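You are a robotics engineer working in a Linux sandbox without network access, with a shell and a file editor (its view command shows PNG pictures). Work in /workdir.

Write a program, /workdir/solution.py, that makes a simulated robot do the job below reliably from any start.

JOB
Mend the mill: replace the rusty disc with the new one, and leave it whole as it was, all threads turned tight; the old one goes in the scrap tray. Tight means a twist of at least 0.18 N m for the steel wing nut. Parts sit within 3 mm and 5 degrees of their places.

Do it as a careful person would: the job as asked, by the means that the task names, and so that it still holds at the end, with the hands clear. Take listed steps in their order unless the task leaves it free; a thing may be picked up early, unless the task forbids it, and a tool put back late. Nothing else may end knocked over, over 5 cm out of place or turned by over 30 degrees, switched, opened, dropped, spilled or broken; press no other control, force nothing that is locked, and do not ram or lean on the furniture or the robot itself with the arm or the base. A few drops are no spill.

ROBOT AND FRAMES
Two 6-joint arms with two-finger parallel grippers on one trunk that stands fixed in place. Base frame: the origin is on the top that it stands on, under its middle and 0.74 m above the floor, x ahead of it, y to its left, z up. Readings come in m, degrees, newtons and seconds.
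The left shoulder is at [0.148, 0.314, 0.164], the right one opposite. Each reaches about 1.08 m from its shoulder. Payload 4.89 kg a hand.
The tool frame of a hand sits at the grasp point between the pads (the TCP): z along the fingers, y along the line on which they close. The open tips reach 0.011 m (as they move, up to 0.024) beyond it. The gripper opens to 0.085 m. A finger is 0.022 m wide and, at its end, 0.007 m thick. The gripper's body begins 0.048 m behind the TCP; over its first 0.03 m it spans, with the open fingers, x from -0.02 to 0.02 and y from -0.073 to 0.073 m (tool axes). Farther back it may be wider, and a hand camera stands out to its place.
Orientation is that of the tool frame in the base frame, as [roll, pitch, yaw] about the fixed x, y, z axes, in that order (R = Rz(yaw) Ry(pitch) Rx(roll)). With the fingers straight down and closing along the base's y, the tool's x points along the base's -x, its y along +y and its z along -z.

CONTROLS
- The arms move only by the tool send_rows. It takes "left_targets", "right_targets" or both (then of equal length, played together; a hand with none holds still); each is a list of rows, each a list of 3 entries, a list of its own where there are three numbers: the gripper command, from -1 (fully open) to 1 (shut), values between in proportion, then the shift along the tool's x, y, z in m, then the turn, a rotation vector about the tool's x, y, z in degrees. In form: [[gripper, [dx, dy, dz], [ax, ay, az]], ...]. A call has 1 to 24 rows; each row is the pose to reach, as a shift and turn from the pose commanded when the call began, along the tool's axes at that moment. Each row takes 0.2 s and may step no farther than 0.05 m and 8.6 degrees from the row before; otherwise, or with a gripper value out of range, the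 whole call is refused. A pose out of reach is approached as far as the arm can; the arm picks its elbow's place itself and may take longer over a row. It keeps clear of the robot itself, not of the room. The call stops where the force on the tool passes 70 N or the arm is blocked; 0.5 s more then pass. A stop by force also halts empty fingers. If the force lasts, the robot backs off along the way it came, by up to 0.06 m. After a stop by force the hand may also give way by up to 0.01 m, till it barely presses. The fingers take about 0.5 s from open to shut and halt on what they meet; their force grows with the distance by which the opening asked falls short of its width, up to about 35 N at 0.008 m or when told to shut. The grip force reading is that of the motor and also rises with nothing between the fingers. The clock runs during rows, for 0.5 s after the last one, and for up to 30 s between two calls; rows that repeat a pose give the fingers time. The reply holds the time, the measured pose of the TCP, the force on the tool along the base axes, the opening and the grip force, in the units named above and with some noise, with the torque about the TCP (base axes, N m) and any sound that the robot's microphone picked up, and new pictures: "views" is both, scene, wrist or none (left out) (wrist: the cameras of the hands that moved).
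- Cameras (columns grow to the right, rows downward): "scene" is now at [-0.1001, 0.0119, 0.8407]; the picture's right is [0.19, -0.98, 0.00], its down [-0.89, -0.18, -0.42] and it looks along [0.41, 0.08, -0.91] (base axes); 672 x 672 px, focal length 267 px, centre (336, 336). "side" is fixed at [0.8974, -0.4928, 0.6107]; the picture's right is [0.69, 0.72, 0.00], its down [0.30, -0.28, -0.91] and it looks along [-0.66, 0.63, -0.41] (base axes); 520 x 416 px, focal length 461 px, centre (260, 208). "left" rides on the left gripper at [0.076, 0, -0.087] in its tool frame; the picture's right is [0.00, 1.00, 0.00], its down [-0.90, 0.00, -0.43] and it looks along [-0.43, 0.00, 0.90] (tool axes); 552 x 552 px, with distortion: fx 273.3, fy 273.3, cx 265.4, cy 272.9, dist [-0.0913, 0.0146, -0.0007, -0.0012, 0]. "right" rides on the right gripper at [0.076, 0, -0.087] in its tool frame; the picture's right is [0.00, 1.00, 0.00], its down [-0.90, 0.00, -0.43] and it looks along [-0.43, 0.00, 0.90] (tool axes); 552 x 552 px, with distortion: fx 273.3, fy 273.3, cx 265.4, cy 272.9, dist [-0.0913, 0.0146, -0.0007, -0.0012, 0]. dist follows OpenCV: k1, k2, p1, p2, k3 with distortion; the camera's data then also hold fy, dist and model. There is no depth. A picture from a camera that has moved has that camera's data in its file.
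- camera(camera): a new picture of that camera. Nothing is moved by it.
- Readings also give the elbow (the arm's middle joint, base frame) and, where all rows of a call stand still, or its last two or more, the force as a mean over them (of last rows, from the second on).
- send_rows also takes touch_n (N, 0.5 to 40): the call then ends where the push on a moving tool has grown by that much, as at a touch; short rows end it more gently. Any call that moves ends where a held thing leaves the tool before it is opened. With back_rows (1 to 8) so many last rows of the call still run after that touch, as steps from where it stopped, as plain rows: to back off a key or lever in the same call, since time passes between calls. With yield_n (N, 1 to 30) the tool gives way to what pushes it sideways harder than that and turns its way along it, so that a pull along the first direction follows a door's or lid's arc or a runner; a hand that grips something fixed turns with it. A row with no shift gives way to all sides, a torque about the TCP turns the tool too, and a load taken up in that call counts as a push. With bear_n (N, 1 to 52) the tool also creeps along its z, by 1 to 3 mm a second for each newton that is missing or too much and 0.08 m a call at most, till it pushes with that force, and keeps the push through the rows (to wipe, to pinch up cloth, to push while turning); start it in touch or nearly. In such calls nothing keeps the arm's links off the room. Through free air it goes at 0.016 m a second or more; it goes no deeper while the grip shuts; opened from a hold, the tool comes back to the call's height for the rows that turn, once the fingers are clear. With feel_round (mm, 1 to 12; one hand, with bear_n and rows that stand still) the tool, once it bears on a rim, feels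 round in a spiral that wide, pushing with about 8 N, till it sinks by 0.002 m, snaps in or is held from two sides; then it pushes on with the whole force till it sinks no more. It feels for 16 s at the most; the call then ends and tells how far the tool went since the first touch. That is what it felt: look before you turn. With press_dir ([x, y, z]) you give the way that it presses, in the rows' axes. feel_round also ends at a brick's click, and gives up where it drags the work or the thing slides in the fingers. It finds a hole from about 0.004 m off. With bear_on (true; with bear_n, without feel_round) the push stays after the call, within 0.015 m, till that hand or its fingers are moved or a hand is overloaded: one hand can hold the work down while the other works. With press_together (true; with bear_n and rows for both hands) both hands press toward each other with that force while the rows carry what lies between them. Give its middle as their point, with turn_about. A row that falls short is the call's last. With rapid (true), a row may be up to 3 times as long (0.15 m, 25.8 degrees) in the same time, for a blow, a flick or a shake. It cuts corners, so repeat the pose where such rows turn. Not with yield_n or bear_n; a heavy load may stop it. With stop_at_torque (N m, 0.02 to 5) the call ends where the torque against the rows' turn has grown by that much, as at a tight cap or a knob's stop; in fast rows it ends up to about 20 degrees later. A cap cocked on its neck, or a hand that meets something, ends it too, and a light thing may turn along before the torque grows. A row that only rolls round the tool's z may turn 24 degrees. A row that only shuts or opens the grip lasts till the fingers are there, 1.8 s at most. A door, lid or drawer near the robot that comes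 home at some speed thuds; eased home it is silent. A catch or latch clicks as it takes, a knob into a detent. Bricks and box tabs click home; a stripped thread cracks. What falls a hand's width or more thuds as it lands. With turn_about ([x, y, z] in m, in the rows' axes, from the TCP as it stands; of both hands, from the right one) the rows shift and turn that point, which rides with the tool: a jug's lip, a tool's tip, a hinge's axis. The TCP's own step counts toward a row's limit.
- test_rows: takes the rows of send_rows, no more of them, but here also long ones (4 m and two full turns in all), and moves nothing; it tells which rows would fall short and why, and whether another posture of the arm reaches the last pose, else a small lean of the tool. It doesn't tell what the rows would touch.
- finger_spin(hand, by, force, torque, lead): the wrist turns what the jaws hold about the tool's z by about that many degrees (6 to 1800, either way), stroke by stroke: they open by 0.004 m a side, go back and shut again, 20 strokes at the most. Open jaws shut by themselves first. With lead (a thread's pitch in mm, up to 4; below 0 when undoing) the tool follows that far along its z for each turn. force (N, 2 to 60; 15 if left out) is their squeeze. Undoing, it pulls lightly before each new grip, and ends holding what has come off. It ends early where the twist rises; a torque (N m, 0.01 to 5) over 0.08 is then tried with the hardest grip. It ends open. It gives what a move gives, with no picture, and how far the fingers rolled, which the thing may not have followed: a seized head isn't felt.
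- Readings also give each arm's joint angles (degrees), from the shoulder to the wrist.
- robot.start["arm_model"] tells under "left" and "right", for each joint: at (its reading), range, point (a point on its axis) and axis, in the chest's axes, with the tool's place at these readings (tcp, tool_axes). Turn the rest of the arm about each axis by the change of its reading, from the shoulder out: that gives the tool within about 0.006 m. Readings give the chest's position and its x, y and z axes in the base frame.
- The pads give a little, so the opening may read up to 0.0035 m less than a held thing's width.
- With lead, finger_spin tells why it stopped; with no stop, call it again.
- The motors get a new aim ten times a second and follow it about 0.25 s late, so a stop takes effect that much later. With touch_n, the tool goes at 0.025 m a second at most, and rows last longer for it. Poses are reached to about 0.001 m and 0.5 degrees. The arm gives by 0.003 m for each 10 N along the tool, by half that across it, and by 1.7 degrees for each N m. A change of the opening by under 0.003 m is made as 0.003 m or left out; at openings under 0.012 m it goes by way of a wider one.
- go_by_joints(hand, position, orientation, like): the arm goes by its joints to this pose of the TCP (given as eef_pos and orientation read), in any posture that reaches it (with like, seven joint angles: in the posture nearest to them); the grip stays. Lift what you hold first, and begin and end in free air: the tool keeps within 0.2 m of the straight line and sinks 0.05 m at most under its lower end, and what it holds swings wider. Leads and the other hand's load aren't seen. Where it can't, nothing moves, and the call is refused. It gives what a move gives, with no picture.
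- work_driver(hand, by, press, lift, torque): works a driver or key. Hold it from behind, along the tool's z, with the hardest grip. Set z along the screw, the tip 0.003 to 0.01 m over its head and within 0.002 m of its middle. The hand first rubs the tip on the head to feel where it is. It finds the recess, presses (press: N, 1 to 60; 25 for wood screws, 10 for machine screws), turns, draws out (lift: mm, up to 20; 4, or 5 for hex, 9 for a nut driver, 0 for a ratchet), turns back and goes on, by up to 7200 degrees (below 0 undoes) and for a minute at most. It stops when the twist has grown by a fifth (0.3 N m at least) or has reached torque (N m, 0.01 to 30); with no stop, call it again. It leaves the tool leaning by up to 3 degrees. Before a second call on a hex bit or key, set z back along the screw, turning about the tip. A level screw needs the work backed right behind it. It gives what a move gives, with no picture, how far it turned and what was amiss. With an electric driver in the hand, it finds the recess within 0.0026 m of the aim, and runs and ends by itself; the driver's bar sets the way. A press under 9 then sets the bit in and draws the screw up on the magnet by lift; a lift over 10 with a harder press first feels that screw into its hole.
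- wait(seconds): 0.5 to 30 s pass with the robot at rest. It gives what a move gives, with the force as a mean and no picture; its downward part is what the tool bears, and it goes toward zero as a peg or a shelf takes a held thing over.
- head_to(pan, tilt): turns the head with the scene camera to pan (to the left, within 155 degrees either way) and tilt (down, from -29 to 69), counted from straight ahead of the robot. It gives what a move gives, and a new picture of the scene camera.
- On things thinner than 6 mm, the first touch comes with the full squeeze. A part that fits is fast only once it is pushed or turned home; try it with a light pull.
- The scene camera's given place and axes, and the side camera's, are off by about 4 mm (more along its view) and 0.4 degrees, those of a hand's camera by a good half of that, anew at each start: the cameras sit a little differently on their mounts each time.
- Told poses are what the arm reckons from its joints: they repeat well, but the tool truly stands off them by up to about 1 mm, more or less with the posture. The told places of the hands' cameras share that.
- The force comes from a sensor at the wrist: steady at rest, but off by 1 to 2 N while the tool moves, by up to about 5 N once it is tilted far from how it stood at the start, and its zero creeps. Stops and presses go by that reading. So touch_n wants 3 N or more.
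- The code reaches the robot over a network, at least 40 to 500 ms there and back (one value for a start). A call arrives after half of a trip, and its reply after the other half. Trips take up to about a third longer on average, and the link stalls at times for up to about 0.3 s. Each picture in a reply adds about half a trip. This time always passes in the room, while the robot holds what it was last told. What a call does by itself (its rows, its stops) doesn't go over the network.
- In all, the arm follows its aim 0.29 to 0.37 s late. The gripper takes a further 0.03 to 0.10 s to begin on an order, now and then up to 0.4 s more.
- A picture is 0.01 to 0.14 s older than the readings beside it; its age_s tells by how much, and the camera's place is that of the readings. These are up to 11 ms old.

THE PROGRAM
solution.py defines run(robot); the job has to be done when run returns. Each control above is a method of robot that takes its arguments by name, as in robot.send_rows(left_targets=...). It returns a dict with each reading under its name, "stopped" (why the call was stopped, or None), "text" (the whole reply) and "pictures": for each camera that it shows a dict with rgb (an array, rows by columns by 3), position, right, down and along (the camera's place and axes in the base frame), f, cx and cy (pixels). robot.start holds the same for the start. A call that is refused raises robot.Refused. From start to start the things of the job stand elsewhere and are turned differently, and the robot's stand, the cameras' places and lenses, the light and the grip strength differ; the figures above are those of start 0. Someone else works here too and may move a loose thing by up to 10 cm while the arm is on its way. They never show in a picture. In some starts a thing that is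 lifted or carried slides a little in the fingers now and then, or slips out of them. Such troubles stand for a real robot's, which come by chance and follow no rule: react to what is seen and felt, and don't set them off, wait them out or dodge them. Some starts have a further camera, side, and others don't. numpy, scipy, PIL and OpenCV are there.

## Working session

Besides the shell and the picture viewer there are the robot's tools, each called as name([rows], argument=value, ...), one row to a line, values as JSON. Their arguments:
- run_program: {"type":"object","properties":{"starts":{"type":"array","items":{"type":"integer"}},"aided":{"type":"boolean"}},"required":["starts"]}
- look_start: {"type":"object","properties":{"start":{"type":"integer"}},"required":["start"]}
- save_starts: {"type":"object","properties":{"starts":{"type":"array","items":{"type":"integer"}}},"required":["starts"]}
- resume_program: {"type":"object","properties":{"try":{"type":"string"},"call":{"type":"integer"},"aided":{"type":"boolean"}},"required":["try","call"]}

Start 0 reads:
time_s: 0.0
left_eef_pos: [0.4557, 0.5727, 0.4291]
left_orientation: [180.0, -0.1, 180.0]
left_wrist_force: [0.0, 0.0, 0.0]
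left_ft_torque: [0.0, 0.0, 0.0]
left_width: 0.0851
left_grasp_force: 0.0
left_joint angles: [-39.5, -10.7, 0.0, 87.5, 76.7, 90.0, -39.5]
left_elbow: [0.0039, 0.3641, 0.582]
right_eef_pos: [0.3859, 0.0437, 0.3611]
right_orientation: [180.0, 0.0, -180.0]
right_wrist_force: [0.0, 0.0, 0.0]
right_ft_torque: [0.0, 0.0, 0.0]
right_width: 0.0851
right_grasp_force: 0.1
right_joint angles: [41.2, 8.0, 0.0, 79.3, 87.3, 90.0, 41.2]
right_elbow: [0.1002, -0.3761, 0.585]
chest position: [-0.0001, 0.0001, 0.1639]
chest axes: [[1.0, -0.0002, 0.0], [0.0002, 1.0, 0.0], [0.0, 0.0, 1.0]]
head pan, tilt: [11.2, 65.1]
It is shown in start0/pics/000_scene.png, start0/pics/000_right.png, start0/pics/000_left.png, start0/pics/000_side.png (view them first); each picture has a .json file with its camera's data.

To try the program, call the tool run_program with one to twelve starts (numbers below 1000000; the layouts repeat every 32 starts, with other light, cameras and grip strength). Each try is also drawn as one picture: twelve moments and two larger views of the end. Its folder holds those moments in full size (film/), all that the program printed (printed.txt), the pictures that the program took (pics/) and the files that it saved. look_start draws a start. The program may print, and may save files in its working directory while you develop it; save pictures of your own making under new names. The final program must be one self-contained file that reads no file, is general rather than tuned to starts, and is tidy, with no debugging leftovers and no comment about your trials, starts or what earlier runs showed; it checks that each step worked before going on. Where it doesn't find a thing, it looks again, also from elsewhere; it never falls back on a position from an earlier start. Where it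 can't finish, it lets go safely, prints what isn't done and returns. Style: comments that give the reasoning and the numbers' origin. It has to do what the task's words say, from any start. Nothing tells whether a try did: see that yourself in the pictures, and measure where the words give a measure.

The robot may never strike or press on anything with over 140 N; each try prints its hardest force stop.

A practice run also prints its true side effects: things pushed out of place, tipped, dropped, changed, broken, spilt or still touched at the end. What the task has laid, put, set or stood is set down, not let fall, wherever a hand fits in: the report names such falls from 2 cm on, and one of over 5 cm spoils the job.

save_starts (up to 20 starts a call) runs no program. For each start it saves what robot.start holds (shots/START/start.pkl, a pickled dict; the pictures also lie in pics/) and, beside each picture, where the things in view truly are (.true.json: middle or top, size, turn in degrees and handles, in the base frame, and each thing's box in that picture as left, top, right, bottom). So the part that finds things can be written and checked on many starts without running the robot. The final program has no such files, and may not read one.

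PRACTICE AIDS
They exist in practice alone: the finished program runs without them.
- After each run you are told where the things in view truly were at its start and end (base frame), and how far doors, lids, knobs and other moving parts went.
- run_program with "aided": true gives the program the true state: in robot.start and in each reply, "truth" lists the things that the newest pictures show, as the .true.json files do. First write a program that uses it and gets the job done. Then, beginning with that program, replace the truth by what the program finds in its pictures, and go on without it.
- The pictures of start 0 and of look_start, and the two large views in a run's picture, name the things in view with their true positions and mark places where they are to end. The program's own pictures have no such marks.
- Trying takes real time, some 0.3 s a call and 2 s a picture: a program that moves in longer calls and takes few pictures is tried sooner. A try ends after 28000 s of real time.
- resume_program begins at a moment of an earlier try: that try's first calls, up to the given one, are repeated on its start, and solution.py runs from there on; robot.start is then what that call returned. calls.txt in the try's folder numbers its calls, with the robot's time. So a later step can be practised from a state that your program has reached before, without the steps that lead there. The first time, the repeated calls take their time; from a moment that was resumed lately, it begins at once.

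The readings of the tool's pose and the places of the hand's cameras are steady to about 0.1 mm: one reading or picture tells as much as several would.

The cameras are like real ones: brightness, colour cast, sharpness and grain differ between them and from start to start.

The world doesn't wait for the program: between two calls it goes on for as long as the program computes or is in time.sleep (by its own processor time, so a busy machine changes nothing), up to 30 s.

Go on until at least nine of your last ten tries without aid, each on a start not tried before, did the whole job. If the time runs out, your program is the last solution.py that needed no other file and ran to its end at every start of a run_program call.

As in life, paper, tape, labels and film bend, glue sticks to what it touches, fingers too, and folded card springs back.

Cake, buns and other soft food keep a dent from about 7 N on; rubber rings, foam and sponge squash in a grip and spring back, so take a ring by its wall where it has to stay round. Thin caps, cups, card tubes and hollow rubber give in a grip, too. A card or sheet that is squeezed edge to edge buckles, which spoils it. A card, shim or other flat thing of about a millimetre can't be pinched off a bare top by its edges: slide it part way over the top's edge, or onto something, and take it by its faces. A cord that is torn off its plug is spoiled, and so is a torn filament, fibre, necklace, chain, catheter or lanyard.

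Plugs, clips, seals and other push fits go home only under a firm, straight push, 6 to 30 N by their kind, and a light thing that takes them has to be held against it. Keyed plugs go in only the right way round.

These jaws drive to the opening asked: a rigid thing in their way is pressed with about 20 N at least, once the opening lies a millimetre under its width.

```bash
cd /workdir; ls -laR . | head -50; cat start0/pics/*.json | head -200; nproc; free -g; python3 -c "import numpy, scipy, cv2, PIL; print(numpy.__version__, scipy.__version__, cv2.__version__, PIL.__version__)"; pip list 2>/dev/null
```

```text
.:
total 16
drwxr-xr-x  4 agent agent 4096 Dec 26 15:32 .
drwxr-xr-x 22 root  root  4096 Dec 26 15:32 ..
drwxr-xr-x  2 agent agent 4096 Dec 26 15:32 pics
drwxr-xr-x  3 agent agent 4096 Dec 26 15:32 start0

./pics:
total 8
drwxr-xr-x 2 agent agent 4096 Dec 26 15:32 .
drwxr-xr-x 4 agent agent 4096 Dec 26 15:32 ..

./start0:
total 12
drwxr-xr-x 3 agent agent 4096 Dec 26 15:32 .
drwxr-xr-x 4 agent agent 4096 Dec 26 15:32 ..
drwxr-xr-x 2 agent agent 4096 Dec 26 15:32 pics

./start0/pics:
total 1760
drwxr-xr-x 2 agent agent   4096 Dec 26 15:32 .
drwxr-xr-x 3 agent agent   4096 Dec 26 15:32 ..
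-rw-r--r-- 1 agent agent    276 Jan  1  1970 000_left.json
-rw-r--r-- 1 agent agent 373275 Jan  1  1970 000_left.png
-rw-r--r-- 1 agent agent    274 Jan  1  1970 000_right.json
-rw-r--r-- 1 agent agent 386044 Jan  1  1970 000_right.png
-rw-r--r-- 1 agent agent    199 Jan  1  1970 000_scene.json
-rw-r--r-- 1 agent agent 654723 Jan  1  1970 000_scene.png
-rw-r--r-- 1 agent agent    198 Jan  1  1970 000_side.json
-rw-r--r-- 1 agent agent 355936 Jan  1  1970 000_side.png
{"position": [0.3802, 0.5736, 0.5164], "right": [-0.0004, 1.0, 0.0013], "down": [0.9028, -0.0003, 0.4299], "along": [0.4299, 0.0013, -0.9028], "f": 273.3, "cx": 265.4, "cy": 272.9, "fy": 273.3, "dist": [-0.0913, 0.0146, -0.0007, -0.0012, 0], "model": "radial", "age_s": 0.049}{"position": [0.3102, 0.044, 0.4486], "right": [-0.0009, 1.0, 0.0015], "down": [0.9023, 0.0002, 0.4311], "along": [0.4311, 0.0016, -0.9023], "f": 273.3, "cx": 265.4, "cy": 272.9, "fy": 273.3, "dist": [-0.0913, 0.0146, -0.0007, -0.0012, 0], "model": "radial", "age_s": 0.035}{"position": [-0.1001, 0.0119, 0.8407], "right": [0.1932, -0.9812, 0.0], "down": [-0.8902, -0.1753, -0.4206], "along": [0.4126, 0.0813, -0.9073], "f": 266.7, "cx": 336.0, "cy": 336.0, "age_s": 0.046}{"position": [0.8974, -0.4928, 0.6107], "right": [0.6899, 0.7239, 0.0], "down": [0.2971, -0.2832, -0.9119], "along": [-0.6601, 0.6291, -0.4104], "f": 460.6, "cx": 260.0, "cy": 208.0, "age_s": 0.019}2
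               total        used        free      shared  buff/cache   available
Mem:               3           0           3           0           0           3
Swap:              0           0           0
2.3.5 1.16.1 4.12.0 12.3.0
```

View /workdir/start0/pics/000_scene.png

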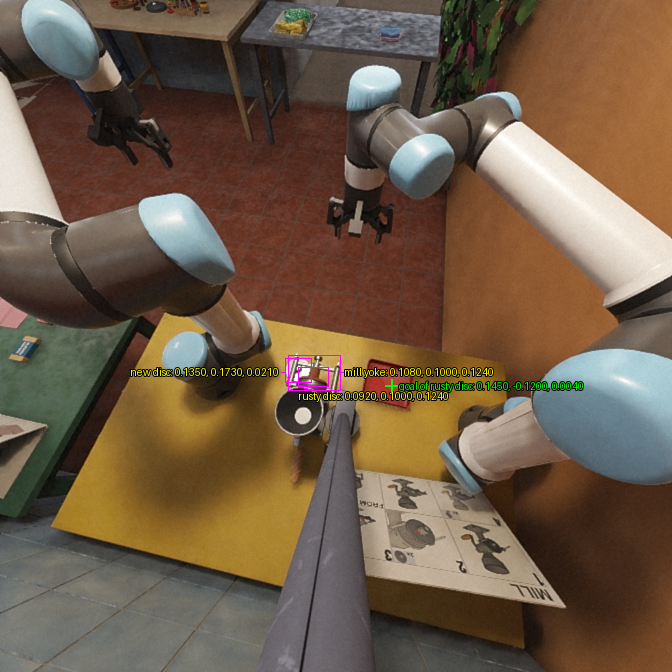

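View /workdir/start0/pics/000_right.png

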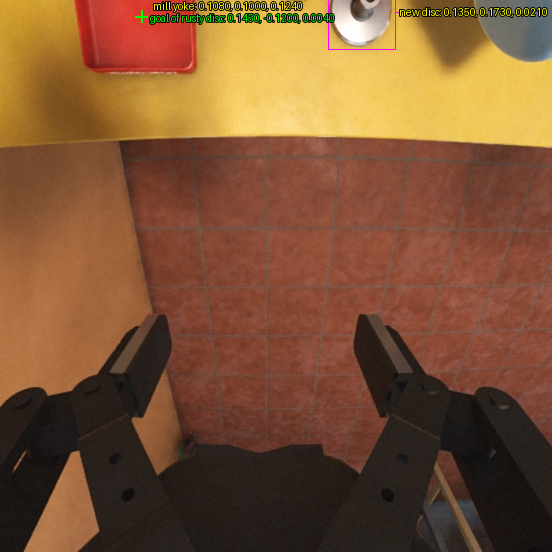

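View /workdir/start0/pics/000_left.png

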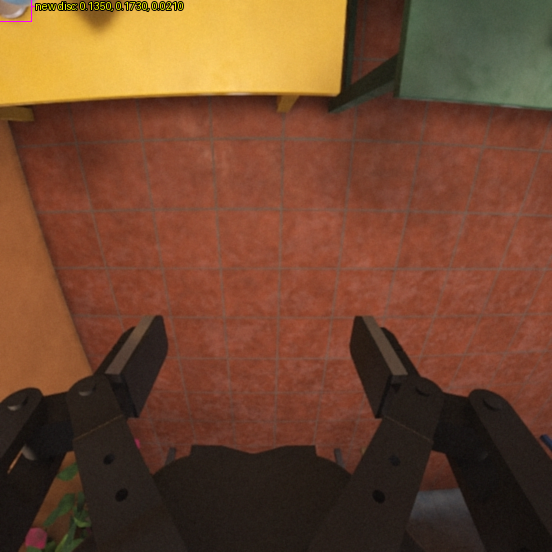

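View /workdir/start0/pics/000_side.png

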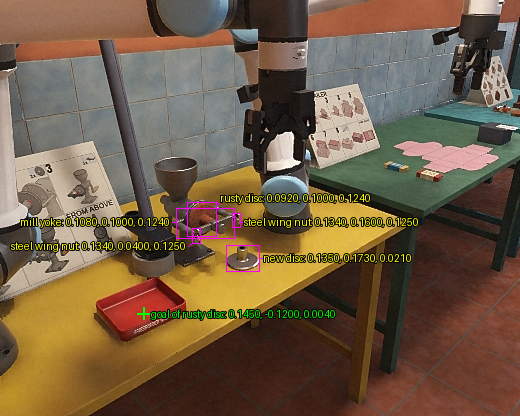

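save_starts(starts=[0,1,2,3,4,5,6,7,8,9,10,11,12,13,14,15,16,17,18,19])

```text
shots/0: start.pkl, pics/000_scene.true.json, pics/000_right.true.json, pics/000_left.true.json, pics/000_side.true.json
shots/1: start.pkl, pics/000_scene.true.json, pics/000_right.true.json, pics/000_left.true.json, pics/000_side.true.json
shots/2: start.pkl, pics/000_scene.true.json, pics/000_right.true.json, pics/000_left.true.json, pics/000_side.true.json
shots/3: start.pkl, pics/000_scene.true.json, pics/000_right.true.json, pics/000_left.true.json, pics/000_side.true.json
shots/4: start.pkl, pics/000_scene.true.json, pics/000_right.true.json, pics/000_left.true.json, pics/000_side.true.json
shots/5: start.pkl, pics/000_scene.true.json, pics/000_right.true.json, pics/000_left.true.json, pics/000_side.true.json
shots/6: start.pkl, pics/000_scene.true.json, pics/000_right.true.json, pics/000_left.true.json, pics/000_side.true.json
shots/7: start.pkl, pics/000_scene.true.json, pics/000_right.true.json, pics/000_left.true.json, pics/000_side.true.json
shots/8: start.pkl, pics/000_scene.true.json, pics/000_right.true.json, pics/000_left.true.json, pics/000_side.true.json
shots/9: start.pkl, pics/000_scene.true.json, pics/000_right.true.json, pics/000_left.true.json, pics/000_side.true.json
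shots/10: start.pkl, pics/000_scene.true.json, pics/000_right.true.json, pics/000_left.true.json, pics/000_side.true.json
shots/11: start.pkl, pics/000_scene.true.json, pics/000_right.true.json, pics/000_left.true.json, pics/000_side.true.json
shots/12: start.pkl, pics/000_scene.true.json, pics/000_right.true.json, pics/000_left.true.json, pics/000_side.true.json
shots/13: start.pkl, pics/000_scene.true.json, pics/000_right.true.json, pics/000_left.true.json, pics/000_side.true.json
shots/14: start.pkl, pics/000_scene.true.json, pics/000_right.true.json, pics/000_left.true.json, pics/000_side.true.json
shots/15: start.pkl, pics/000_scene.true.json, pics/000_right.true.json, pics/000_left.true.json, pics/000_side.true.json
shots/16: start.pkl, pics/000_scene.true.json, pics/000_right.true.json, pics/000_left.true.json, pics/000_side.true.json
shots/17: start.pkl, pics/000_scene.true.json, pics/000_right.true.json, pics/000_left.true.json, pics/000_side.true.json
shots/18: start.pkl, pics/000_scene.true.json, pics/000_right.true.json, pics/000_left.true.json, pics/000_side.true.json
shots/19: start.pkl, pics/000_scene.true.json, pics/000_right.true.json, pics/000_left.true.json, pics/000_side.true.json
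```

look_start(start=1)

```text
time_s: 0.0
left_eef_pos: [0.4973, 0.2596, 0.368]
left_orientation: [-180.0, 0.0, 180.0]
left_wrist_force: [0.0, 0.0, 0.0]
left_ft_torque: [0.0, 0.0, 0.0]
left_width: 0.0851
left_grasp_force: 0.1
left_joint angles: [3.4, -6.1, 0.0, 92.6, 86.5, 90.0, 3.4]
left_elbow: [0.0148, 0.4161, 0.5869]
right_eef_pos: [0.5131, -0.2819, 0.369]
right_orientation: [-180.0, 0.0, -179.9]
right_wrist_force: [0.0, 0.0, 0.0]
right_ft_torque: [0.0, 0.0, 0.0]
right_width: 0.0851
right_grasp_force: 0.0
right_joint angles: [0.5, -5.0, 0.0, 91.6, 86.6, 90.0, 0.5]
right_elbow: [0.023, -0.4129, 0.587]
chest position: [-0.0002, 0.0, 0.164]
chest axes: [[1.0, 0.0, 0.0], [0.0, 1.0, 0.0], [0.0, 0.0, 1.0]]
pictures: runs/002_start1/pics/000_scene.png, runs/002_start1/pics/000_right.png, runs/002_start1/pics/000_left.png, runs/002_start1/pics/000_side.png
```

```bash
cd /workdir; cat shots/0/pics/*.true.json; echo; python3 -c "
import pickle
d=pickle.load(open('shots/0/start.pkl','rb'))
for k,v in d.items():
    if k=='pictures':
        for c,p in v.items():
            print(c,{a:(b if a!='rgb' else b.shape) for a,b in p.items()})
    else: print(k,':',v)
"
```

```text
{"time_s": 0.0, "things": [{"name": "new disc", "centre": [0.135, 0.173, 0.021], "size": [0.084, 0.084, 0.042], "yaw": -25.0, "tilt": 0, "foot_top_z": [0.0, 0.042], "box": [-27, -16, 31, 21]}, {"name": "mill yoke", "centre": [0.108, 0.1, 0.124], "size": [0.025, 0.137, 0.085], "yaw": 0.0, "tilt": 90, "foot_top_z": [0.112, 0.137]}, {"name": "steel wing nut", "centre": [0.134, 0.16, 0.125], "size": [0.036, 0.015, 0.02], "yaw": -3.0, "tilt": 90, "foot_top_z": [0.107, 0.143]}, {"name": "steel wing nut", "centre": [0.134, 0.04, 0.125], "size": [0.036, 0.015, 0.02], "yaw": -3.0, "tilt": 90, "foot_top_z": [0.107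, 0.143]}, {"name": "rusty disc", "centre": [0.092, 0.1, 0.124], "size": [0.084, 0.084, 0.042], "yaw": 180.0, "tilt": 90, "foot_top_z": [0.082, 0.166]}, {"name": "nix scrap", "top": [0.145, -0.12, 0.004], "size": [0.144, 0.124], "yaw": 87.0}]}{"time_s": 0.0, "things": [{"name": "new disc", "centre": [0.135, 0.173, 0.021], "size": [0.084, 0.084, 0.042], "yaw": -25.0, "tilt": 0, "foot_top_z": [0.0, 0.042], "box": [328, -30, 395, 49]}, {"name": "mill yoke", "centre": [0.108, 0.1, 0.124], "size": [0.025, 0.137, 0.085], "yaw": 0.0, "tilt": 90, "foot_top_z": [0.112, 0.137], "box": [309, -32, 334, -25]}, {"name": "steel wing nut", "centre": [0.134, 0.16, 0.125], "size": [0.036, 0.015, 0.02], "yaw": -3.0, "tilt": 90, "foot_top_z": [0.107, 0.143]}, {"name": "steel wing nut", "centre": [0.134, 0.04, 0.125], "size": [0.036, 0.015, 0.02], "yaw": -3.0, "tilt": 90, "foot_top_z": [0.107, 0.143]}, {"name": "rusty disc", "centre": [0.092, 0.1, 0.124], "size": [0.084, 0.084, 0.042], "yaw": 180.0, "tilt": 90, "foot_top_z": [0.082, 0.166]}, {"name": "nix scrap", "top": [0.145, -0.12, 0.004], "size": [0.144, 0.124], "yaw": 87.0}]}{"time_s": 0.0, "things": [{"name": "new disc", "centre": [0.135, 0.173, 0.021], "size": [0.084, 0.084, 0.042], "yaw": -25.0, "tilt": 0, "foot_top_z": [0.0, 0.042], "box": [285, 358, 311, 382]}, {"name": "mill yoke", "centre": [0.108, 0.1, 0.124], "size": [0.025, 0.137, 0.085], "yaw": 0.0, "tilt": 90, "foot_top_z": [0.112, 0.137], "box": [288, 355, 340, 390]}, {"name": "steel wing nut", "centre": [0.134, 0.16, 0.125], "size": [0.036, 0.015, 0.02], "yaw": -3.0, "tilt": 90, "foot_top_z": [0.107, 0.143]}, {"name": "steel wing nut", "centre": [0.134, 0.04, 0.125], "size": [0.036, 0.015, 0.02], "yaw": -3.0, "tilt": 90, "foot_top_z": [0.107, 0.143]}, {"name": "rusty disc",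 "centre": [0.092, 0.1, 0.124], "size": [0.084, 0.084, 0.042], "yaw": 180.0, "tilt": 90, "foot_top_z": [0.082, 0.166], "box": [298, 367, 328, 386]}, {"name": "nix scrap", "top": [0.145, -0.12, 0.004], "size": [0.144, 0.124], "yaw": 87.0}]}{"time_s": 0.0, "things": [{"name": "new disc", "centre": [0.135, 0.173, 0.021], "size": [0.084, 0.084, 0.042], "yaw": -25.0, "tilt": 0, "foot_top_z": [0.0, 0.042], "box": [226, 245, 259, 271]}, {"name": "mill yoke", "centre": [0.108, 0.1, 0.124], "size": [0.025, 0.137, 0.085], "yaw": 0.0, "tilt": 90, "foot_top_z": [0.112, 0.137], "box": [176, 208, 234, 238]}, {"name": "steel wing nut", "centre": [0.134, 0.16, 0.125], "size": [0.036, 0.015, 0.02], "yaw": -3.0, "tilt": 90, "foot_top_z": [0.107, 0.143], "box": [232, 213, 240, 227]}, {"name": "steel wing nut", "centre": [0.134, 0.04, 0.125], "size": [0.036, 0.015, 0.02], "yaw": -3.0, "tilt": 90, "foot_top_z": [0.107, 0.143], "box": [192, 228, 200, 243]}, {"name": "rusty disc", "centre": [0.092, 0.1, 0.124], "size": [0.084, 0.084, 0.042], "yaw": 180.0, "tilt": 90, "foot_top_z": [0.082, 0.166], "box": [187, 202, 216, 236]}, {"name": "nix scrap", "top": [0.145, -0.12, 0.004], "size": [0.144, 0.124], "yaw": 87.0}]}
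stopped : None
text : time_s: 0.0
left_eef_pos: [0.4557, 0.5727, 0.4291]
left_orientation: [180.0, -0.1, 180.0]
left_wrist_force: [0.0, 0.0, 0.0]
left_ft_torque: [0.0, 0.0, 0.0]
left_width: 0.0851
left_grasp_force: 0.0
left_joint angles: [-39.5, -10.7, 0.0, 87.5, 76.7, 90.0, -39.5]
left_elbow: [0.0039, 0.3641, 0.582]
right_eef_pos: [0.3859, 0.0437, 0.3611]
right_orientation: [180.0, 0.0, -180.0]
right_wrist_force: [0.0, 0.0, 0.0]
right_ft_torque: [0.0, 0.0, 0.0]
right_width: 0.0851
right_grasp_force: 0.1
right_joint angles: [41.2, 8.0, 0.0, 79.3, 87.3, 90.0, 41.2]
right_elbow: [0.1002, -0.3761, 0.585]
chest position: [-0.0001, 0.0001, 0.1639]
chest axes: [[1.0, -0.0002, 0.0], [0.0002, 1.0, 0.0], [0.0, 0.0, 1.0]]
head pan, tilt: [11.2, 65.1]
time_s : 0.0
left_eef_pos : [0.4557, 0.5727, 0.4291]
left_orientation : [180.0, -0.1, 180.0]
left_wrist_force : [0.0, 0.0, 0.0]
left_ft_torque : [0.0, 0.0, 0.0]
left_width : 0.0851
left_grasp_force : 0.0
left_joint angles : [-39.5, -10.7, 0.0, 87.5, 76.7, 90.0, -39.5]
left_elbow : [0.0039, 0.3641, 0.582]
right_eef_pos : [0.3859, 0.0437, 0.3611]
right_orientation : [180.0, 0.0, -180.0]
right_wrist_force : [0.0, 0.0, 0.0]
right_ft_torque : [0.0, 0.0, 0.0]
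right_width : 0.0851
right_grasp_force : 0.1
right_joint angles : [41.2, 8.0, 0.0, 79.3, 87.3, 90.0, 41.2]
right_elbow : [0.1002, -0.3761, 0.585]
chest position : [-0.0001, 0.0001, 0.1639]
chest axes : [[1.0, -0.0002, 0.0], [0.0002, 1.0, 0.0], [0.0, 0.0, 1.0]]
head pan, tilt : [11.2, 65.1]
scene {'position': array([-0.1001,  0.0119,  0.8407]), 'right': array([ 0.1932, -0.9812,  0.    ]), 'down': array([-0.8902, -0.1753, -0.4206]), 'along': array([ 0.4126,  0.0813, -0.9073]), 'f': 266.7, 'cx': 336.0, 'cy': 336.0, 'age_s': 0.046, 'rgb': (672, 672, 3)}
right {'position': array([0.3102, 0.044 , 0.4486]), 'right': array([-9.0e-04,  1.0e+00,  1.5e-03]), 'down': array([9.023e-01, 2.000e-04, 4.311e-01]), 'along': array([ 0.4311,  0.0016, -0.9023]), 'f': 273.3, 'cx': 265.4, 'cy': 272.9, 'fy': 273.3, 'dist': array([-0.0913,  0.0146, -0.0007, -0.0012,  0.    ]), 'model': 'radial', 'age_s': 0.035, 'rgb': (552, 552, 3)}
left {'position': array([0.3802, 0.5736, 0.5164]), 'right': array([-4.0e-04,  1.0e+00,  1.3e-03]), 'down': array([ 9.028e-01, -3.000e-04,  4.299e-01]), 'along': array([ 0.4299,  0.0013, -0.9028]), 'f': 273.3, 'cx': 265.4, 'cy': 272.9, 'fy': 273.3, 'dist': array([-0.0913,  0.0146, -0.0007, -0.0012,  0.    ]), 'model': 'radial', 'age_s': 0.049, 'rgb': (552, 552, 3)}
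side {'position': array([ 0.8974, -0.4928,  0.6107]), 'right': array([0.6899, 0.7239, 0.    ]), 'down': array([ 0.2971, -0.2832, -0.9119]), 'along': array([-0.6601,  0.6291, -0.4104]), 'f': 460.6, 'cx': 260.0, 'cy': 208.0, 'age_s': 0.019, 'rgb': (416, 520, 3)}
arm_model : {'left': {'at': [-39.53, -10.72, 0.0, 87.52, 76.72, 90.03, -39.52], 'range': [[-170.0, 170.0], [-95.0, 112.0], [0.0, 0.0], [2.0, 164.0], [-66.0, 273.0], [-170.0, 170.0], [-175.0, 175.0]], 'point': [[0.06, 0.42, 0.0], [0.1478, 0.3136, 0.0], [0.1478, 0.3136, 0.0], [0.0035, 0.3643, 0.4176], [0.2978, 0.6072, 0.5072], [0.3787, 0.5092, 0.5072], [0.4556, 0.5729, 0.4071]], 'axis': [[0.0, 0.0, -1.0], [-0.6365, 0.7713, 0.0], [0.0, 0.0, 0.0], [-0.6365, 0.7713, 0.0], [0.6365, -0.7713, 0.0], [0.7713, 0.6365, -0.0012], [0.0013, 0.0003, 1.0]], 'slides': [False, False, False, False, False, False, False], 'tcp': [0.4555, 0.5728, 0.265], 'tool_axes': [[-1.0, -0.0003, 0.0013], [-0.0003, 1.0, -0.0003], [-0.0013, -0.0003, -1.0]]}, 'right': {'at': [41.24, 8.0, 0.0, 79.33, 87.34, 89.99, 41.21], 'range': [[-170.0, 170.0], [-95.0, 112.0], [0.0, 0.0], [2.0, 164.0], [-66.0, 273.0], [-170.0, 170.0], [-175.0, 175.0]], 'point': [[0.06, -0.42, 0.0], [-0.031, -0.3162, 0.0], [-0.031, -0.3162, 0.0], [0.0999, -0.3757, 0.4209], [0.3943, -0.1176, 0.4391], [0.3106, -0.0221, 0.4391], [0.3858, 0.0438, 0.3391]], 'axis': [[0.0, 0.0, 1.0], [-0.6592, 0.752, 0.0], [0.0, 0.0, 0.0], [-0.6592, 0.752, 0.0], [0.6592, -0.752, 0.0], [-0.752, -0.6592, -0.0001], [0.0, 0.0002, -1.0]], 'slides': [False, False, False, False, False, False, False], 'tcp': [0.3858, 0.0438, 0.1971], 'tool_axes': [[-1.0, -0.0006, 0.0], [-0.0006, 1.0, 0.0002], [0.0, 0.0002, -1.0]]}}
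```

View /workdir/runs/002_start1/pics/000_scene.png

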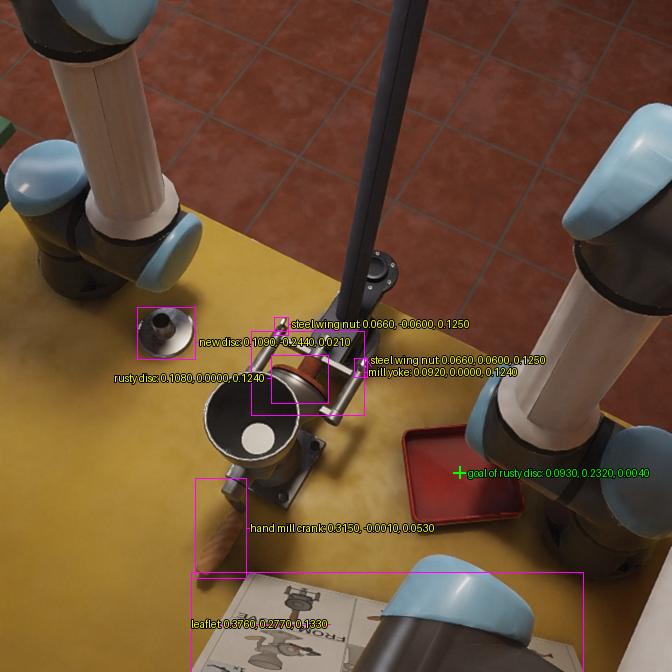

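View /workdir/runs/002_start1/pics/000_side.png

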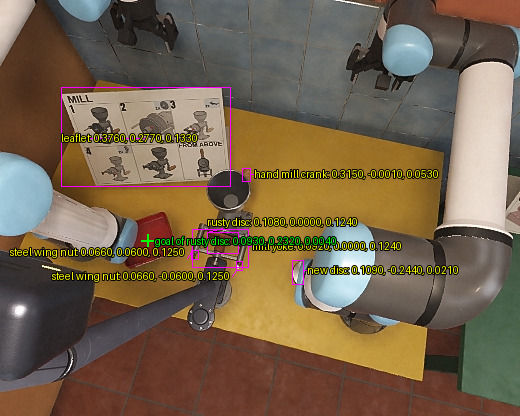

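save_starts(starts=[20,21,22,23,24,25,26,27,28,29,30,31])

```text
shots/20: start.pkl, pics/000_scene.true.json, pics/000_right.true.json, pics/000_left.true.json, pics/000_side.true.json
shots/21: start.pkl, pics/000_scene.true.json, pics/000_right.true.json, pics/000_left.true.json, pics/000_side.true.json
shots/22: start.pkl, pics/000_scene.true.json, pics/000_right.true.json, pics/000_left.true.json, pics/000_side.true.json
shots/23: start.pkl, pics/000_scene.true.json, pics/000_right.true.json, pics/000_left.true.json, pics/000_side.true.json
shots/24: start.pkl, pics/000_scene.true.json, pics/000_right.true.json, pics/000_left.true.json, pics/000_side.true.json
shots/25: start.pkl, pics/000_scene.true.json, pics/000_right.true.json, pics/000_left.true.json, pics/000_side.true.json
shots/26: start.pkl, pics/000_scene.true.json, pics/000_right.true.json, pics/000_left.true.json, pics/000_side.true.json
shots/27: start.pkl, pics/000_scene.true.json, pics/000_right.true.json, pics/000_left.true.json, pics/000_side.true.json
shots/28: start.pkl, pics/000_scene.true.json, pics/000_right.true.json, pics/000_left.true.json, pics/000_side.true.json
shots/29: start.pkl, pics/000_scene.true.json, pics/000_right.true.json, pics/000_left.true.json, pics/000_side.true.json
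shots/30: start.pkl, pics/000_scene.true.json, pics/000_right.true.json, pics/000_left.true.json, pics/000_side.true.json
shots/31: start.pkl, pics/000_scene.true.json, pics/000_right.true.json, pics/000_left.true.json, pics/000_side.true.json
```

```bash
cd /workdir; cat > tab.py <<'E'
import pickle, json, glob, numpy as np
for s in range(32):
    d=pickle.load(open(f'shots/{s}/start.pkl','rb'))
    th={}
    for f in sorted(glob.glob(f'shots/{s}/pics/*.true.json')):
        for t in json.load(open(f))['things']:
            key=(t['name'],tuple(t.get('centre',t.get('top'))))
            th[key]=t
    print('=== start',s,'cams',list(d['pictures']),'head',d.get('head pan, tilt'),'chest',d['chest position'])
    p=d['pictures']['scene']
    print('  scene',p['position'],p['along'],p['f'],p['rgb'].shape, 'L',d['left_eef_pos'],'R',d['right_eef_pos'], 'baseL',d['arm_model']['left']['point'][0],'baseR',d['arm_model']['right']['point'][0])
    for k,t in sorted(th.items()):
        print('   ',t['name'],k[1],t['size'],t['yaw'],t.get('tilt'))
E
python3 tab.py | head -330
```

```text
=== start 0 cams ['scene', 'right', 'left', 'side'] head [11.2, 65.1] chest [-0.0001, 0.0001, 0.1639]
  scene [-0.1001  0.0119  0.8407] [ 0.4126  0.0813 -0.9073] 266.7 (672, 672, 3) L [0.4557, 0.5727, 0.4291] R [0.3859, 0.0437, 0.3611] baseL [0.06, 0.42, 0.0] baseR [0.06, -0.42, 0.0]
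    mill yoke (0.108, 0.1, 0.124) [0.025, 0.137, 0.085] 0.0 90
    new disc (0.135, 0.173, 0.021) [0.084, 0.084, 0.042] -25.0 0
    nix scrap (0.145, -0.12, 0.004) [0.144, 0.124] 87.0 None
    rusty disc (0.092, 0.1, 0.124) [0.084, 0.084, 0.042] 180.0 90
    steel wing nut (0.134, 0.04, 0.125) [0.036, 0.015, 0.02] -3.0 90
    steel wing nut (0.134, 0.16, 0.125) [0.036, 0.015, 0.02] -3.0 90
=== start 1 cams ['scene', 'right', 'left', 'side'] head None chest [-0.0002, 0.0, 0.164]
  scene [0.4491 0.2343 1.1063] [-0.3724 -0.2083 -0.9044] 820.2 (672, 672, 3) L [0.4973, 0.2596, 0.368] R [0.5131, -0.2819, 0.369] baseL [0.06, 0.42, 0.0] baseR [0.06, -0.42, 0.0]Traceback (most recent call last):
  File "/workdir/tab.py", line 13, in <module>
    print('   ',t['name'],k[1],t['size'],t['yaw'],t.get('tilt'))
                               ~^^^^^^^^
KeyError: 'size'
```

```bash
cd /workdir; sed -i "s/print('   ',t\['name'\],k\[1\],t\['size'\],t\['yaw'\],t.get('tilt'))/print('   ',t['name'],k[1],t.get('size'),t.get('yaw'),t.get('tilt'),{a:b for a,b in t.items() if a not in ('name','centre','top','size','yaw','tilt','box','foot_top_z')} or '')/" tab.py; python3 tab.py | cut -c1-230 | head -120
```

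```text
=== start 0 cams ['scene', 'right', 'left', 'side'] head [11.2, 65.1] chest [-0.0001, 0.0001, 0.1639]
  scene [-0.1001  0.0119  0.8407] [ 0.4126  0.0813 -0.9073] 266.7 (672, 672, 3) L [0.4557, 0.5727, 0.4291] R [0.3859, 0.0437, 0.3611] baseL [0.06, 0.42, 0.0] baseR [0.06, -0.42, 0.0]
    mill yoke (0.108, 0.1, 0.124) [0.025, 0.137, 0.085] 0.0 90 
    new disc (0.135, 0.173, 0.021) [0.084, 0.084, 0.042] -25.0 0 
    nix scrap (0.145, -0.12, 0.004) [0.144, 0.124] 87.0 None 
    rusty disc (0.092, 0.1, 0.124) [0.084, 0.084, 0.042] 180.0 90 
    steel wing nut (0.134, 0.04, 0.125) [0.036, 0.015, 0.02] -3.0 90 
    steel wing nut (0.134, 0.16, 0.125) [0.036, 0.015, 0.02] -3.0 90 
=== start 1 cams ['scene', 'right', 'left', 'side'] head None chest [-0.0002, 0.0, 0.164]
  scene [0.4491 0.2343 1.1063] [-0.3724 -0.2083 -0.9044] 820.2 (672, 672, 3) L [0.4973, 0.2596, 0.368] R [0.5131, -0.2819, 0.369] baseL [0.06, 0.42, 0.0] baseR [0.06, -0.42, 0.0]
    hand mill crank (0.315, -0.001, 0.053) None None None {'handles': [[0.339, 0.0, 0.03]], 'moves': 'turns', 'axis': [1.0, 0.0, 0.0], 'pivot': [0.274, 0.0, 0.125], 'now': 0.0, 'shut_open': [0.0, 360.0]}
    leaflet (0.376, 0.277, 0.133) [0.42, 0.193, 0.265] -73.0 0 
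    mill yoke (0.092, 0.0, 0.124) [0.025, 0.137, 0.085] 180.0 90 
    new disc (0.109, -0.244, 0.021) [0.084, 0.084, 0.042] -148.0 0 
    nix scrap (0.093, 0.232, 0.004) [0.144, 0.124] -56.0 None 
    rusty disc (0.108, 0.0, 0.124) [0.084, 0.084, 0.042] 0.0 90 
    steel wing nut (0.066, -0.06, 0.125) [0.036, 0.015, 0.02] 177.0 90 
    steel wing nut (0.066, 0.06, 0.125) [0.036, 0.015, 0.02] 177.0 90 
=== start 2 cams ['scene', 'right', 'left', 'side'] head None chest [0.0002, -0.0, 0.1641]
  scene [ 0.2667 -0.0588  1.1562] [-0.0262  0.0164 -0.9995] 494.0 (672, 672, 3) L [0.4679, -0.08, 0.3566] R [0.5124, -0.2821, 0.357] baseL [0.06, 0.42, 0.0] baseR [0.06, -0.42, 0.0]
    hand mill crank (0.315, -0.101, 0.053) None None None {'handles': [[0.339, -0.1, 0.03]], 'moves': 'turns', 'axis': [1.0, 0.0, 0.0], 'pivot': [0.274, -0.1, 0.125], 'now': 0.0, 'shut_open': [0.0, 360.0]}
    leaflet (0.373, 0.174, 0.133) [0.42, 0.193, 0.265] -91.0 0 
    mill yoke (0.092, -0.1, 0.124) [0.025, 0.137, 0.085] 180.0 90 
    new disc (0.057, -0.188, 0.021) [0.084, 0.084, 0.042] 73.0 0 
    nix scrap (0.168, 0.08, 0.004) [0.144, 0.124] -84.0 None 
    rusty disc (0.108, -0.1, 0.124) [0.084, 0.084, 0.042] 0.0 90 
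    steel wing nut (0.066, -0.16, 0.125) [0.036, 0.015, 0.02] 177.0 90 
    steel wing nut (0.066, -0.04, 0.125) [0.036, 0.015, 0.02] 177.0 90 
=== start 3 cams ['scene', 'right', 'left', 'side'] head None chest [0.0001, 0.0002, 0.164]
  scene [-0.1453  0.0717  1.0793] [ 0.3488  0.1411 -0.9265] 624.8 (672, 672, 3) L [0.4012, 0.4758, 0.4168] R [0.4746, 0.014, 0.4108] baseL [0.06, 0.42, 0.0] baseR [0.06, -0.42, 0.0]
    hand mill crank (0.315, 0.099, 0.053) None None None {'handles': [[0.339, 0.1, 0.03]], 'moves': 'turns', 'axis': [1.0, 0.0, 0.0], 'pivot': [0.274, 0.1, 0.125], 'now': 0.0, 'shut_open': [0.0, 360.0]}
    leaflet (0.426, 0.418, 0.133) [0.42, 0.193, 0.265] -90.0 0 
    mill yoke (0.092, 0.1, 0.124) [0.025, 0.137, 0.085] 180.0 90 
    new disc (0.325, 0.02, 0.021) [0.084, 0.084, 0.042] 133.0 0 
    nix scrap (0.038, 0.191, 0.004) [0.144, 0.124] -73.0 None 
    rusty disc (0.108, 0.1, 0.124) [0.084, 0.084, 0.042] 0.0 90 
    steel wing nut (0.066, 0.04, 0.125) [0.036, 0.015, 0.02] 177.0 90 
    steel wing nut (0.066, 0.16, 0.125) [0.036, 0.015, 0.02] 177.0 90 
=== start 4 cams ['scene', 'right', 'left', 'side'] head None chest [-0.0, -0.0, 0.164]
  scene [ 0.0328 -0.0459  1.2943] [ 0.2491 -0.0172 -0.9683] 509.7 (672, 672, 3) L [0.4726, -0.0408, 0.439] R [0.4782, -0.5902, 0.4181] baseL [0.06, 0.42, 0.0] baseR [0.06, -0.42, 0.0]
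    hand mill crank (0.315, -0.101, 0.053) None None None {'handles': [[0.339, -0.1, 0.03]], 'moves': 'turns', 'axis': [1.0, 0.0, 0.0], 'pivot': [0.274, -0.1, 0.125], 'now': 0.0, 'shut_open': [0.0, 360.0]}
    mill yoke (0.093, -0.1, 0.124) [0.025, 0.137, 0.085] -180.0 90 
    new disc (0.301, -0.201, 0.021) [0.084, 0.084, 0.042] 93.0 0 
    nix scrap (0.209, 0.169, 0.004) [0.144, 0.124] -94.0 None 
    rusty disc (0.108, -0.1, 0.124) [0.084, 0.084, 0.042] 0.0 90 
    steel wing nut (0.066, -0.16, 0.125) [0.036, 0.015, 0.02] 177.0 90 
    steel wing nut (0.066, -0.04, 0.125) [0.036, 0.015, 0.02] 177.0 90 
=== start 5 cams ['scene', 'right', 'left', 'side'] head None chest [0.0, -0.0, 0.1641]
  scene [-0.007   0.0556  1.1303] [ 0.2347  0.0476 -0.9709] 591.6 (672, 672, 3) L [0.514, 0.2246, 0.4138] R [0.4574, -0.1273, 0.3804] baseL [0.06, 0.42, 0.0] baseR [0.06, -0.42, 0.0]
    hand mill crank (0.315, -0.001, 0.053) None None None {'handles': [[0.339, 0.0, 0.03]], 'moves': 'turns', 'axis': [1.0, 0.0, 0.0], 'pivot': [0.274, 0.0, 0.125], 'now': 0.0, 'shut_open': [0.0, 360.0]}
    leaflet (0.474, 0.348, 0.133) [0.42, 0.193, 0.265] -109.0 0 
    mill yoke (0.092, 0.0, 0.124) [0.025, 0.137, 0.085] 180.0 90 
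    new disc (0.1, -0.12, 0.021) [0.084, 0.084, 0.042] -95.0 0 
    nix scrap (0.068, 0.186, 0.004) [0.144, 0.124] -85.0 None 
    rusty disc (0.108, 0.0, 0.124) [0.084, 0.084, 0.042] 0.0 90 
    steel wing nut (0.066, -0.06, 0.125) [0.036, 0.015, 0.02] 177.0 90 
    steel wing nut (0.066, 0.06, 0.125) [0.036, 0.015, 0.02] 177.0 90 
=== start 6 cams ['scene', 'right', 'left', 'side'] head None chest [0.0, 0.0001, 0.1639]
  scene [-0.2685 -0.1838  1.4412] [ 0.2923  0.2269 -0.929 ] 838.8 (672, 672, 3) L [0.5259, 0.195, 0.3971] R [0.4946, -0.2667, 0.3928] baseL [0.06, 0.42, 0.0] baseR [0.06, -0.42, 0.0]
    hand mill crank (0.315, -0.001, 0.053) None None None {'handles': [[0.339, 0.0, 0.03]], 'moves': 'turns', 'axis': [1.0, 0.0, 0.0], 'pivot': [0.274, 0.0, 0.125], 'now': 0.0, 'shut_open': [0.0, 360.0]}
    leaflet (0.434, 0.243, 0.133) [0.42, 0.193, 0.265] -87.0 0 
=== start 7 cams ['scene', 'right', 'left', 'side'] head None chest [0.0, -0.0002, 0.164]
  scene [ 0.2101 -0.1569  1.1755] [-0.0184  0.1268 -0.9918] 645.4 (672, 672, 3) L [0.4565, 0.1303, 0.4088] R [0.5133, -0.2819, 0.4092] baseL [0.06, 0.42, 0.0] baseR [0.06, -0.42, 0.0]
    hand mill crank (0.315, -0.001, 0.053) None None None {'handles': [[0.339, 0.0, 0.03]], 'moves': 'turns', 'axis': [1.0, 0.0, 0.0], 'pivot': [0.274, 0.0, 0.125], 'now': 0.0, 'shut_open': [0.0, 360.0]}
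    leaflet (0.355, 0.242, 0.133) [0.42, 0.193, 0.265] -105.0 0 
    mill yoke (0.092, 0.0, 0.124) [0.025, 0.137, 0.085] 180.0 90 
    new disc (0.175, -0.233, 0.021) [0.084, 0.084, 0.042] -48.0 0 
    nix scrap (0.063, 0.211, 0.004) [0.144, 0.124] -77.0 None 
    rusty disc (0.108, 0.0, 0.124) [0.084, 0.084, 0.042] 0.0 90 
    steel wing nut (0.066, -0.06, 0.125) [0.036, 0.015, 0.02] 177.0 90 
    steel wing nut (0.066, 0.06, 0.125) [0.036, 0.015, 0.02] 177.0 90 
=== start 8 cams ['scene', 'right', 'left', 'side'] head None chest [0.0001, -0.0001, 0.1641]
  scene [ 0.2637 -0.1113  1.2566] [-0.1117  0.1159 -0.987 ] 773.3 (672, 672, 3) L [0.3809, -0.0763, 0.4234] R [0.4821, -0.6278, 0.3508] baseL [0.06, 0.42, 0.0] baseR [0.06, -0.42, 0.0]
    hand mill crank (0.315, -0.101, 0.053) None None None {'handles': [[0.339, -0.1, 0.03]], 'moves': 'turns', 'axis': [1.0, 0.0, 0.0], 'pivot': [0.274, -0.1, 0.125], 'now': 0.0, 'shut_open': [0.0, 360.0]}
    leaflet (0.414, 0.13, 0.133) [0.42, 0.193, 0.265] -103.0 0 
    mill yoke (0.093, -0.1, 0.124) [0.025, 0.137, 0.085] -180.0 90 
    new disc (0.265, -0.275, 0.021) [0.084, 0.084, 0.042] -40.0 0 
    nix scrap (0.069, 0.159, 0.004) [0.144, 0.124] -130.0 None 
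    rusty disc (0.108, -0.1, 0.124) [0.084, 0.084, 0.042] 0.0 90 
    steel wing nut (0.066, -0.16, 0.125) [0.036, 0.015, 0.02] 177.0 90 
    steel wing nut (0.066, -0.04, 0.125) [0.036, 0.015, 0.02] 177.0 90 
=== start 9 cams ['scene', 'right', 'left', 'side'] head None chest [-0.0001, -0.0001, 0.1641]
  scene [ 0.1537 -0.252   1.1482] [-0.0092  0.3145 -0.9492] 715.5 (672, 672, 3) L [0.4775, 0.2941, 0.3743] R [0.5134, -0.2815, 0.3742] baseL [0.06, 0.42, 0.0] baseR [0.06, -0.42, 0.0]
    leaflet (0.392, 0.259, 0.133) [0.42, 0.193, 0.265] -89.0 0 
    mill yoke (0.092, 0.0, 0.124) [0.025, 0.137, 0.085] 180.0 90 
    new disc (0.121, -0.167, 0.021) [0.084, 0.084, 0.042] -50.0 0 
    nix scrap (0.047, 0.234, 0.004) [0.144, 0.124] -126.0 None 
    rusty disc (0.108, 0.0, 0.124) [0.084, 0.084, 0.042] 0.0 90 
    steel wing nut (0.066, -0.06, 0.125) [0.036, 0.015, 0.02] 177.0 90 
    steel wing nut (0.066, 0.06, 0.125) [0.036, 0.015, 0.02] 177.0 90 
=== start 10 cams ['scene', 'right', 'left', 'side'] head None chest [0.0, -0.0, 0.1641]
  scene [-0.1118 -0.1203  1.156 ] [ 0.3485  0.0954 -0.9324] 626.6 (672, 672, 3) L [0.4687, 0.3772, 0.3687] R [0.513, -0.2823, 0.3692] baseL [0.06, 0.42, 0.0] baseR [0.06, -0.42, 0.0]
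    leaflet (0.367, 0.296, 0.133) [0.42, 0.193, 0.265] -70.0 0 
    mill yoke (0.093, 0.0, 0.124) [0.025, 0.137, 0.085] 180.0 90 
    new disc (0.164, -0.099, 0.021) [0.084, 0.084, 0.042] -40.0 0 
    nix scrap (0.005, 0.23, 0.004) [0.144, 0.124] -99.0 None 
    rusty disc (0.108, 0.0, 0.124) [0.084, 0.084, 0.042] 0.0 90 
    steel wing nut (0.066, -0.06, 0.125) [0.036, 0.015, 0.02] 177.0 90 
    steel wing nut (0.066, 0.06, 0.125) [0.036, 0.015, 0.02] 177.0 90 
=== start 11 cams ['scene', 'right', 'left', 'side'] head None chest [-0.0001, 0.0001, 0.1641]
  scene [-0.3092  0.163   1.4049] [ 0.3767 -0.0715 -0.9236] 923.2 (672, 672, 3) L [0.4658, 0.3129, 0.4368] R [0.3691, -0.1193, 0.4565] baseL [0.06, 0.42, 0.0] baseR [0.06, -0.42, 0.0]
    hand mill crank (0.315, -0.001, 0.053) None None None {'handles': [[0.339, 0.0, 0.03]], 'moves': 'turns', 'axis': [1.0, 0.0, 0.0], 'pivot': [0.274, 0.0, 0.125], 'now': -0.0, 'shut_open': [0.0, 360.0]}
    leaflet (0.403, 0.245, 0.133) [0.42, 0.193, 0.265] -93.0 0 
    mill yoke (0.092, 0.0, 0.124) [0.025, 0.137, 0.085] 180.0 90 
    new disc (0.043, -0.166, 0.021) [0.084, 0.084, 0.042] 65.0 0 
    nix scrap (0.124, 0.234, 0.004) [0.144, 0.124] -84.0 None 
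    rusty disc (0.108, 0.0, 0.124) [0.084, 0.084, 0.042] 0.0 90 
    steel wing nut (0.066, -0.06, 0.125) [0.036, 0.015, 0.02] 177.0 90 
    steel wing nut (0.066, 0.06, 0.125) [0.036, 0.015, 0.02] 177.0 90 
=== start 12 cams ['scene', 'right', 'left', 'side'] head None chest [-0.0001, -0.0002, 0.1641]
  scene [0.1877 0.1078 1.2147] [-0.024  -0.2412 -0.9702] 603.9 (672, 672, 3) L [0.4678, -0.0805, 0.3963] R [0.4834, -0.551, 0.4142] baseL [0.06, 0.42, 0.0] baseR [0.06, -0.42, 0.0]
    hand mill crank (0.315, -0.101, 0.053) None None None {'handles': [[0.339, -0.1, 0.03]], 'moves': 'turns', 'axis': [1.0, 0.0, 0.0], 'pivot': [0.274, -0.1, 0.125], 'now': 0.0, 'shut_open': [0.0, 360.0]}
    leaflet (0.423, 0.138, 0.133) [0.42, 0.193, 0.265] -86.0 0 
    mill yoke (0.093, -0.1, 0.124) [0.025, 0.137, 0.085] -180.0 90 
    new disc (0.202, -0.274, 0.021) [0.084, 0.084, 0.042] -171.0 0 
    nix scrap (0.109, 0.156, 0.004) [0.144, 0.124] -95.0 None 
    rusty disc (0.108, -0.1, 0.124) [0.084, 0.084, 0.042] 0.0 90 
    steel wing nut (0.066, -0.16, 0.125) [0.036, 0.015, 0.02] 177.0 90 
    steel wing nut (0.066, -0.04, 0.125) [0.036, 0.015, 0.02] 177.0 90 
=== start 13 cams ['scene', 'right', 'left', 'side'] head None chest [0.0002, 0.0, 0.1638]Traceback (most recent call last):
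  File "/workdir/tab.py", line 13, in <module>
    print('   ',t['name'],k[1],t.get('size'),t.get('yaw'),t.get('tilt'),{a:b for a,b in t.items() if a not in ('name','centre','top','size','yaw','tilt','box','foot_top_z')} or '')
    ~~~~~^^^^^^^^^^^^^^^^^^^^^^^^^^^^^^^^^^^^^^^^^^^^^^^^^^^^^^^^^^^^^^^^^^^^^^^^^^^^^^^^^^^^^^^^^^^^^^^^^^^^^^^^^^^^^^^^^^^^^^^^^^^^^^^^^^^^^^^^^^^^^^^^^^^^^^^^^^^^^^^^^^^^^^^^^^^
BrokenPipeError: [Errno 32] Broken pipe
```

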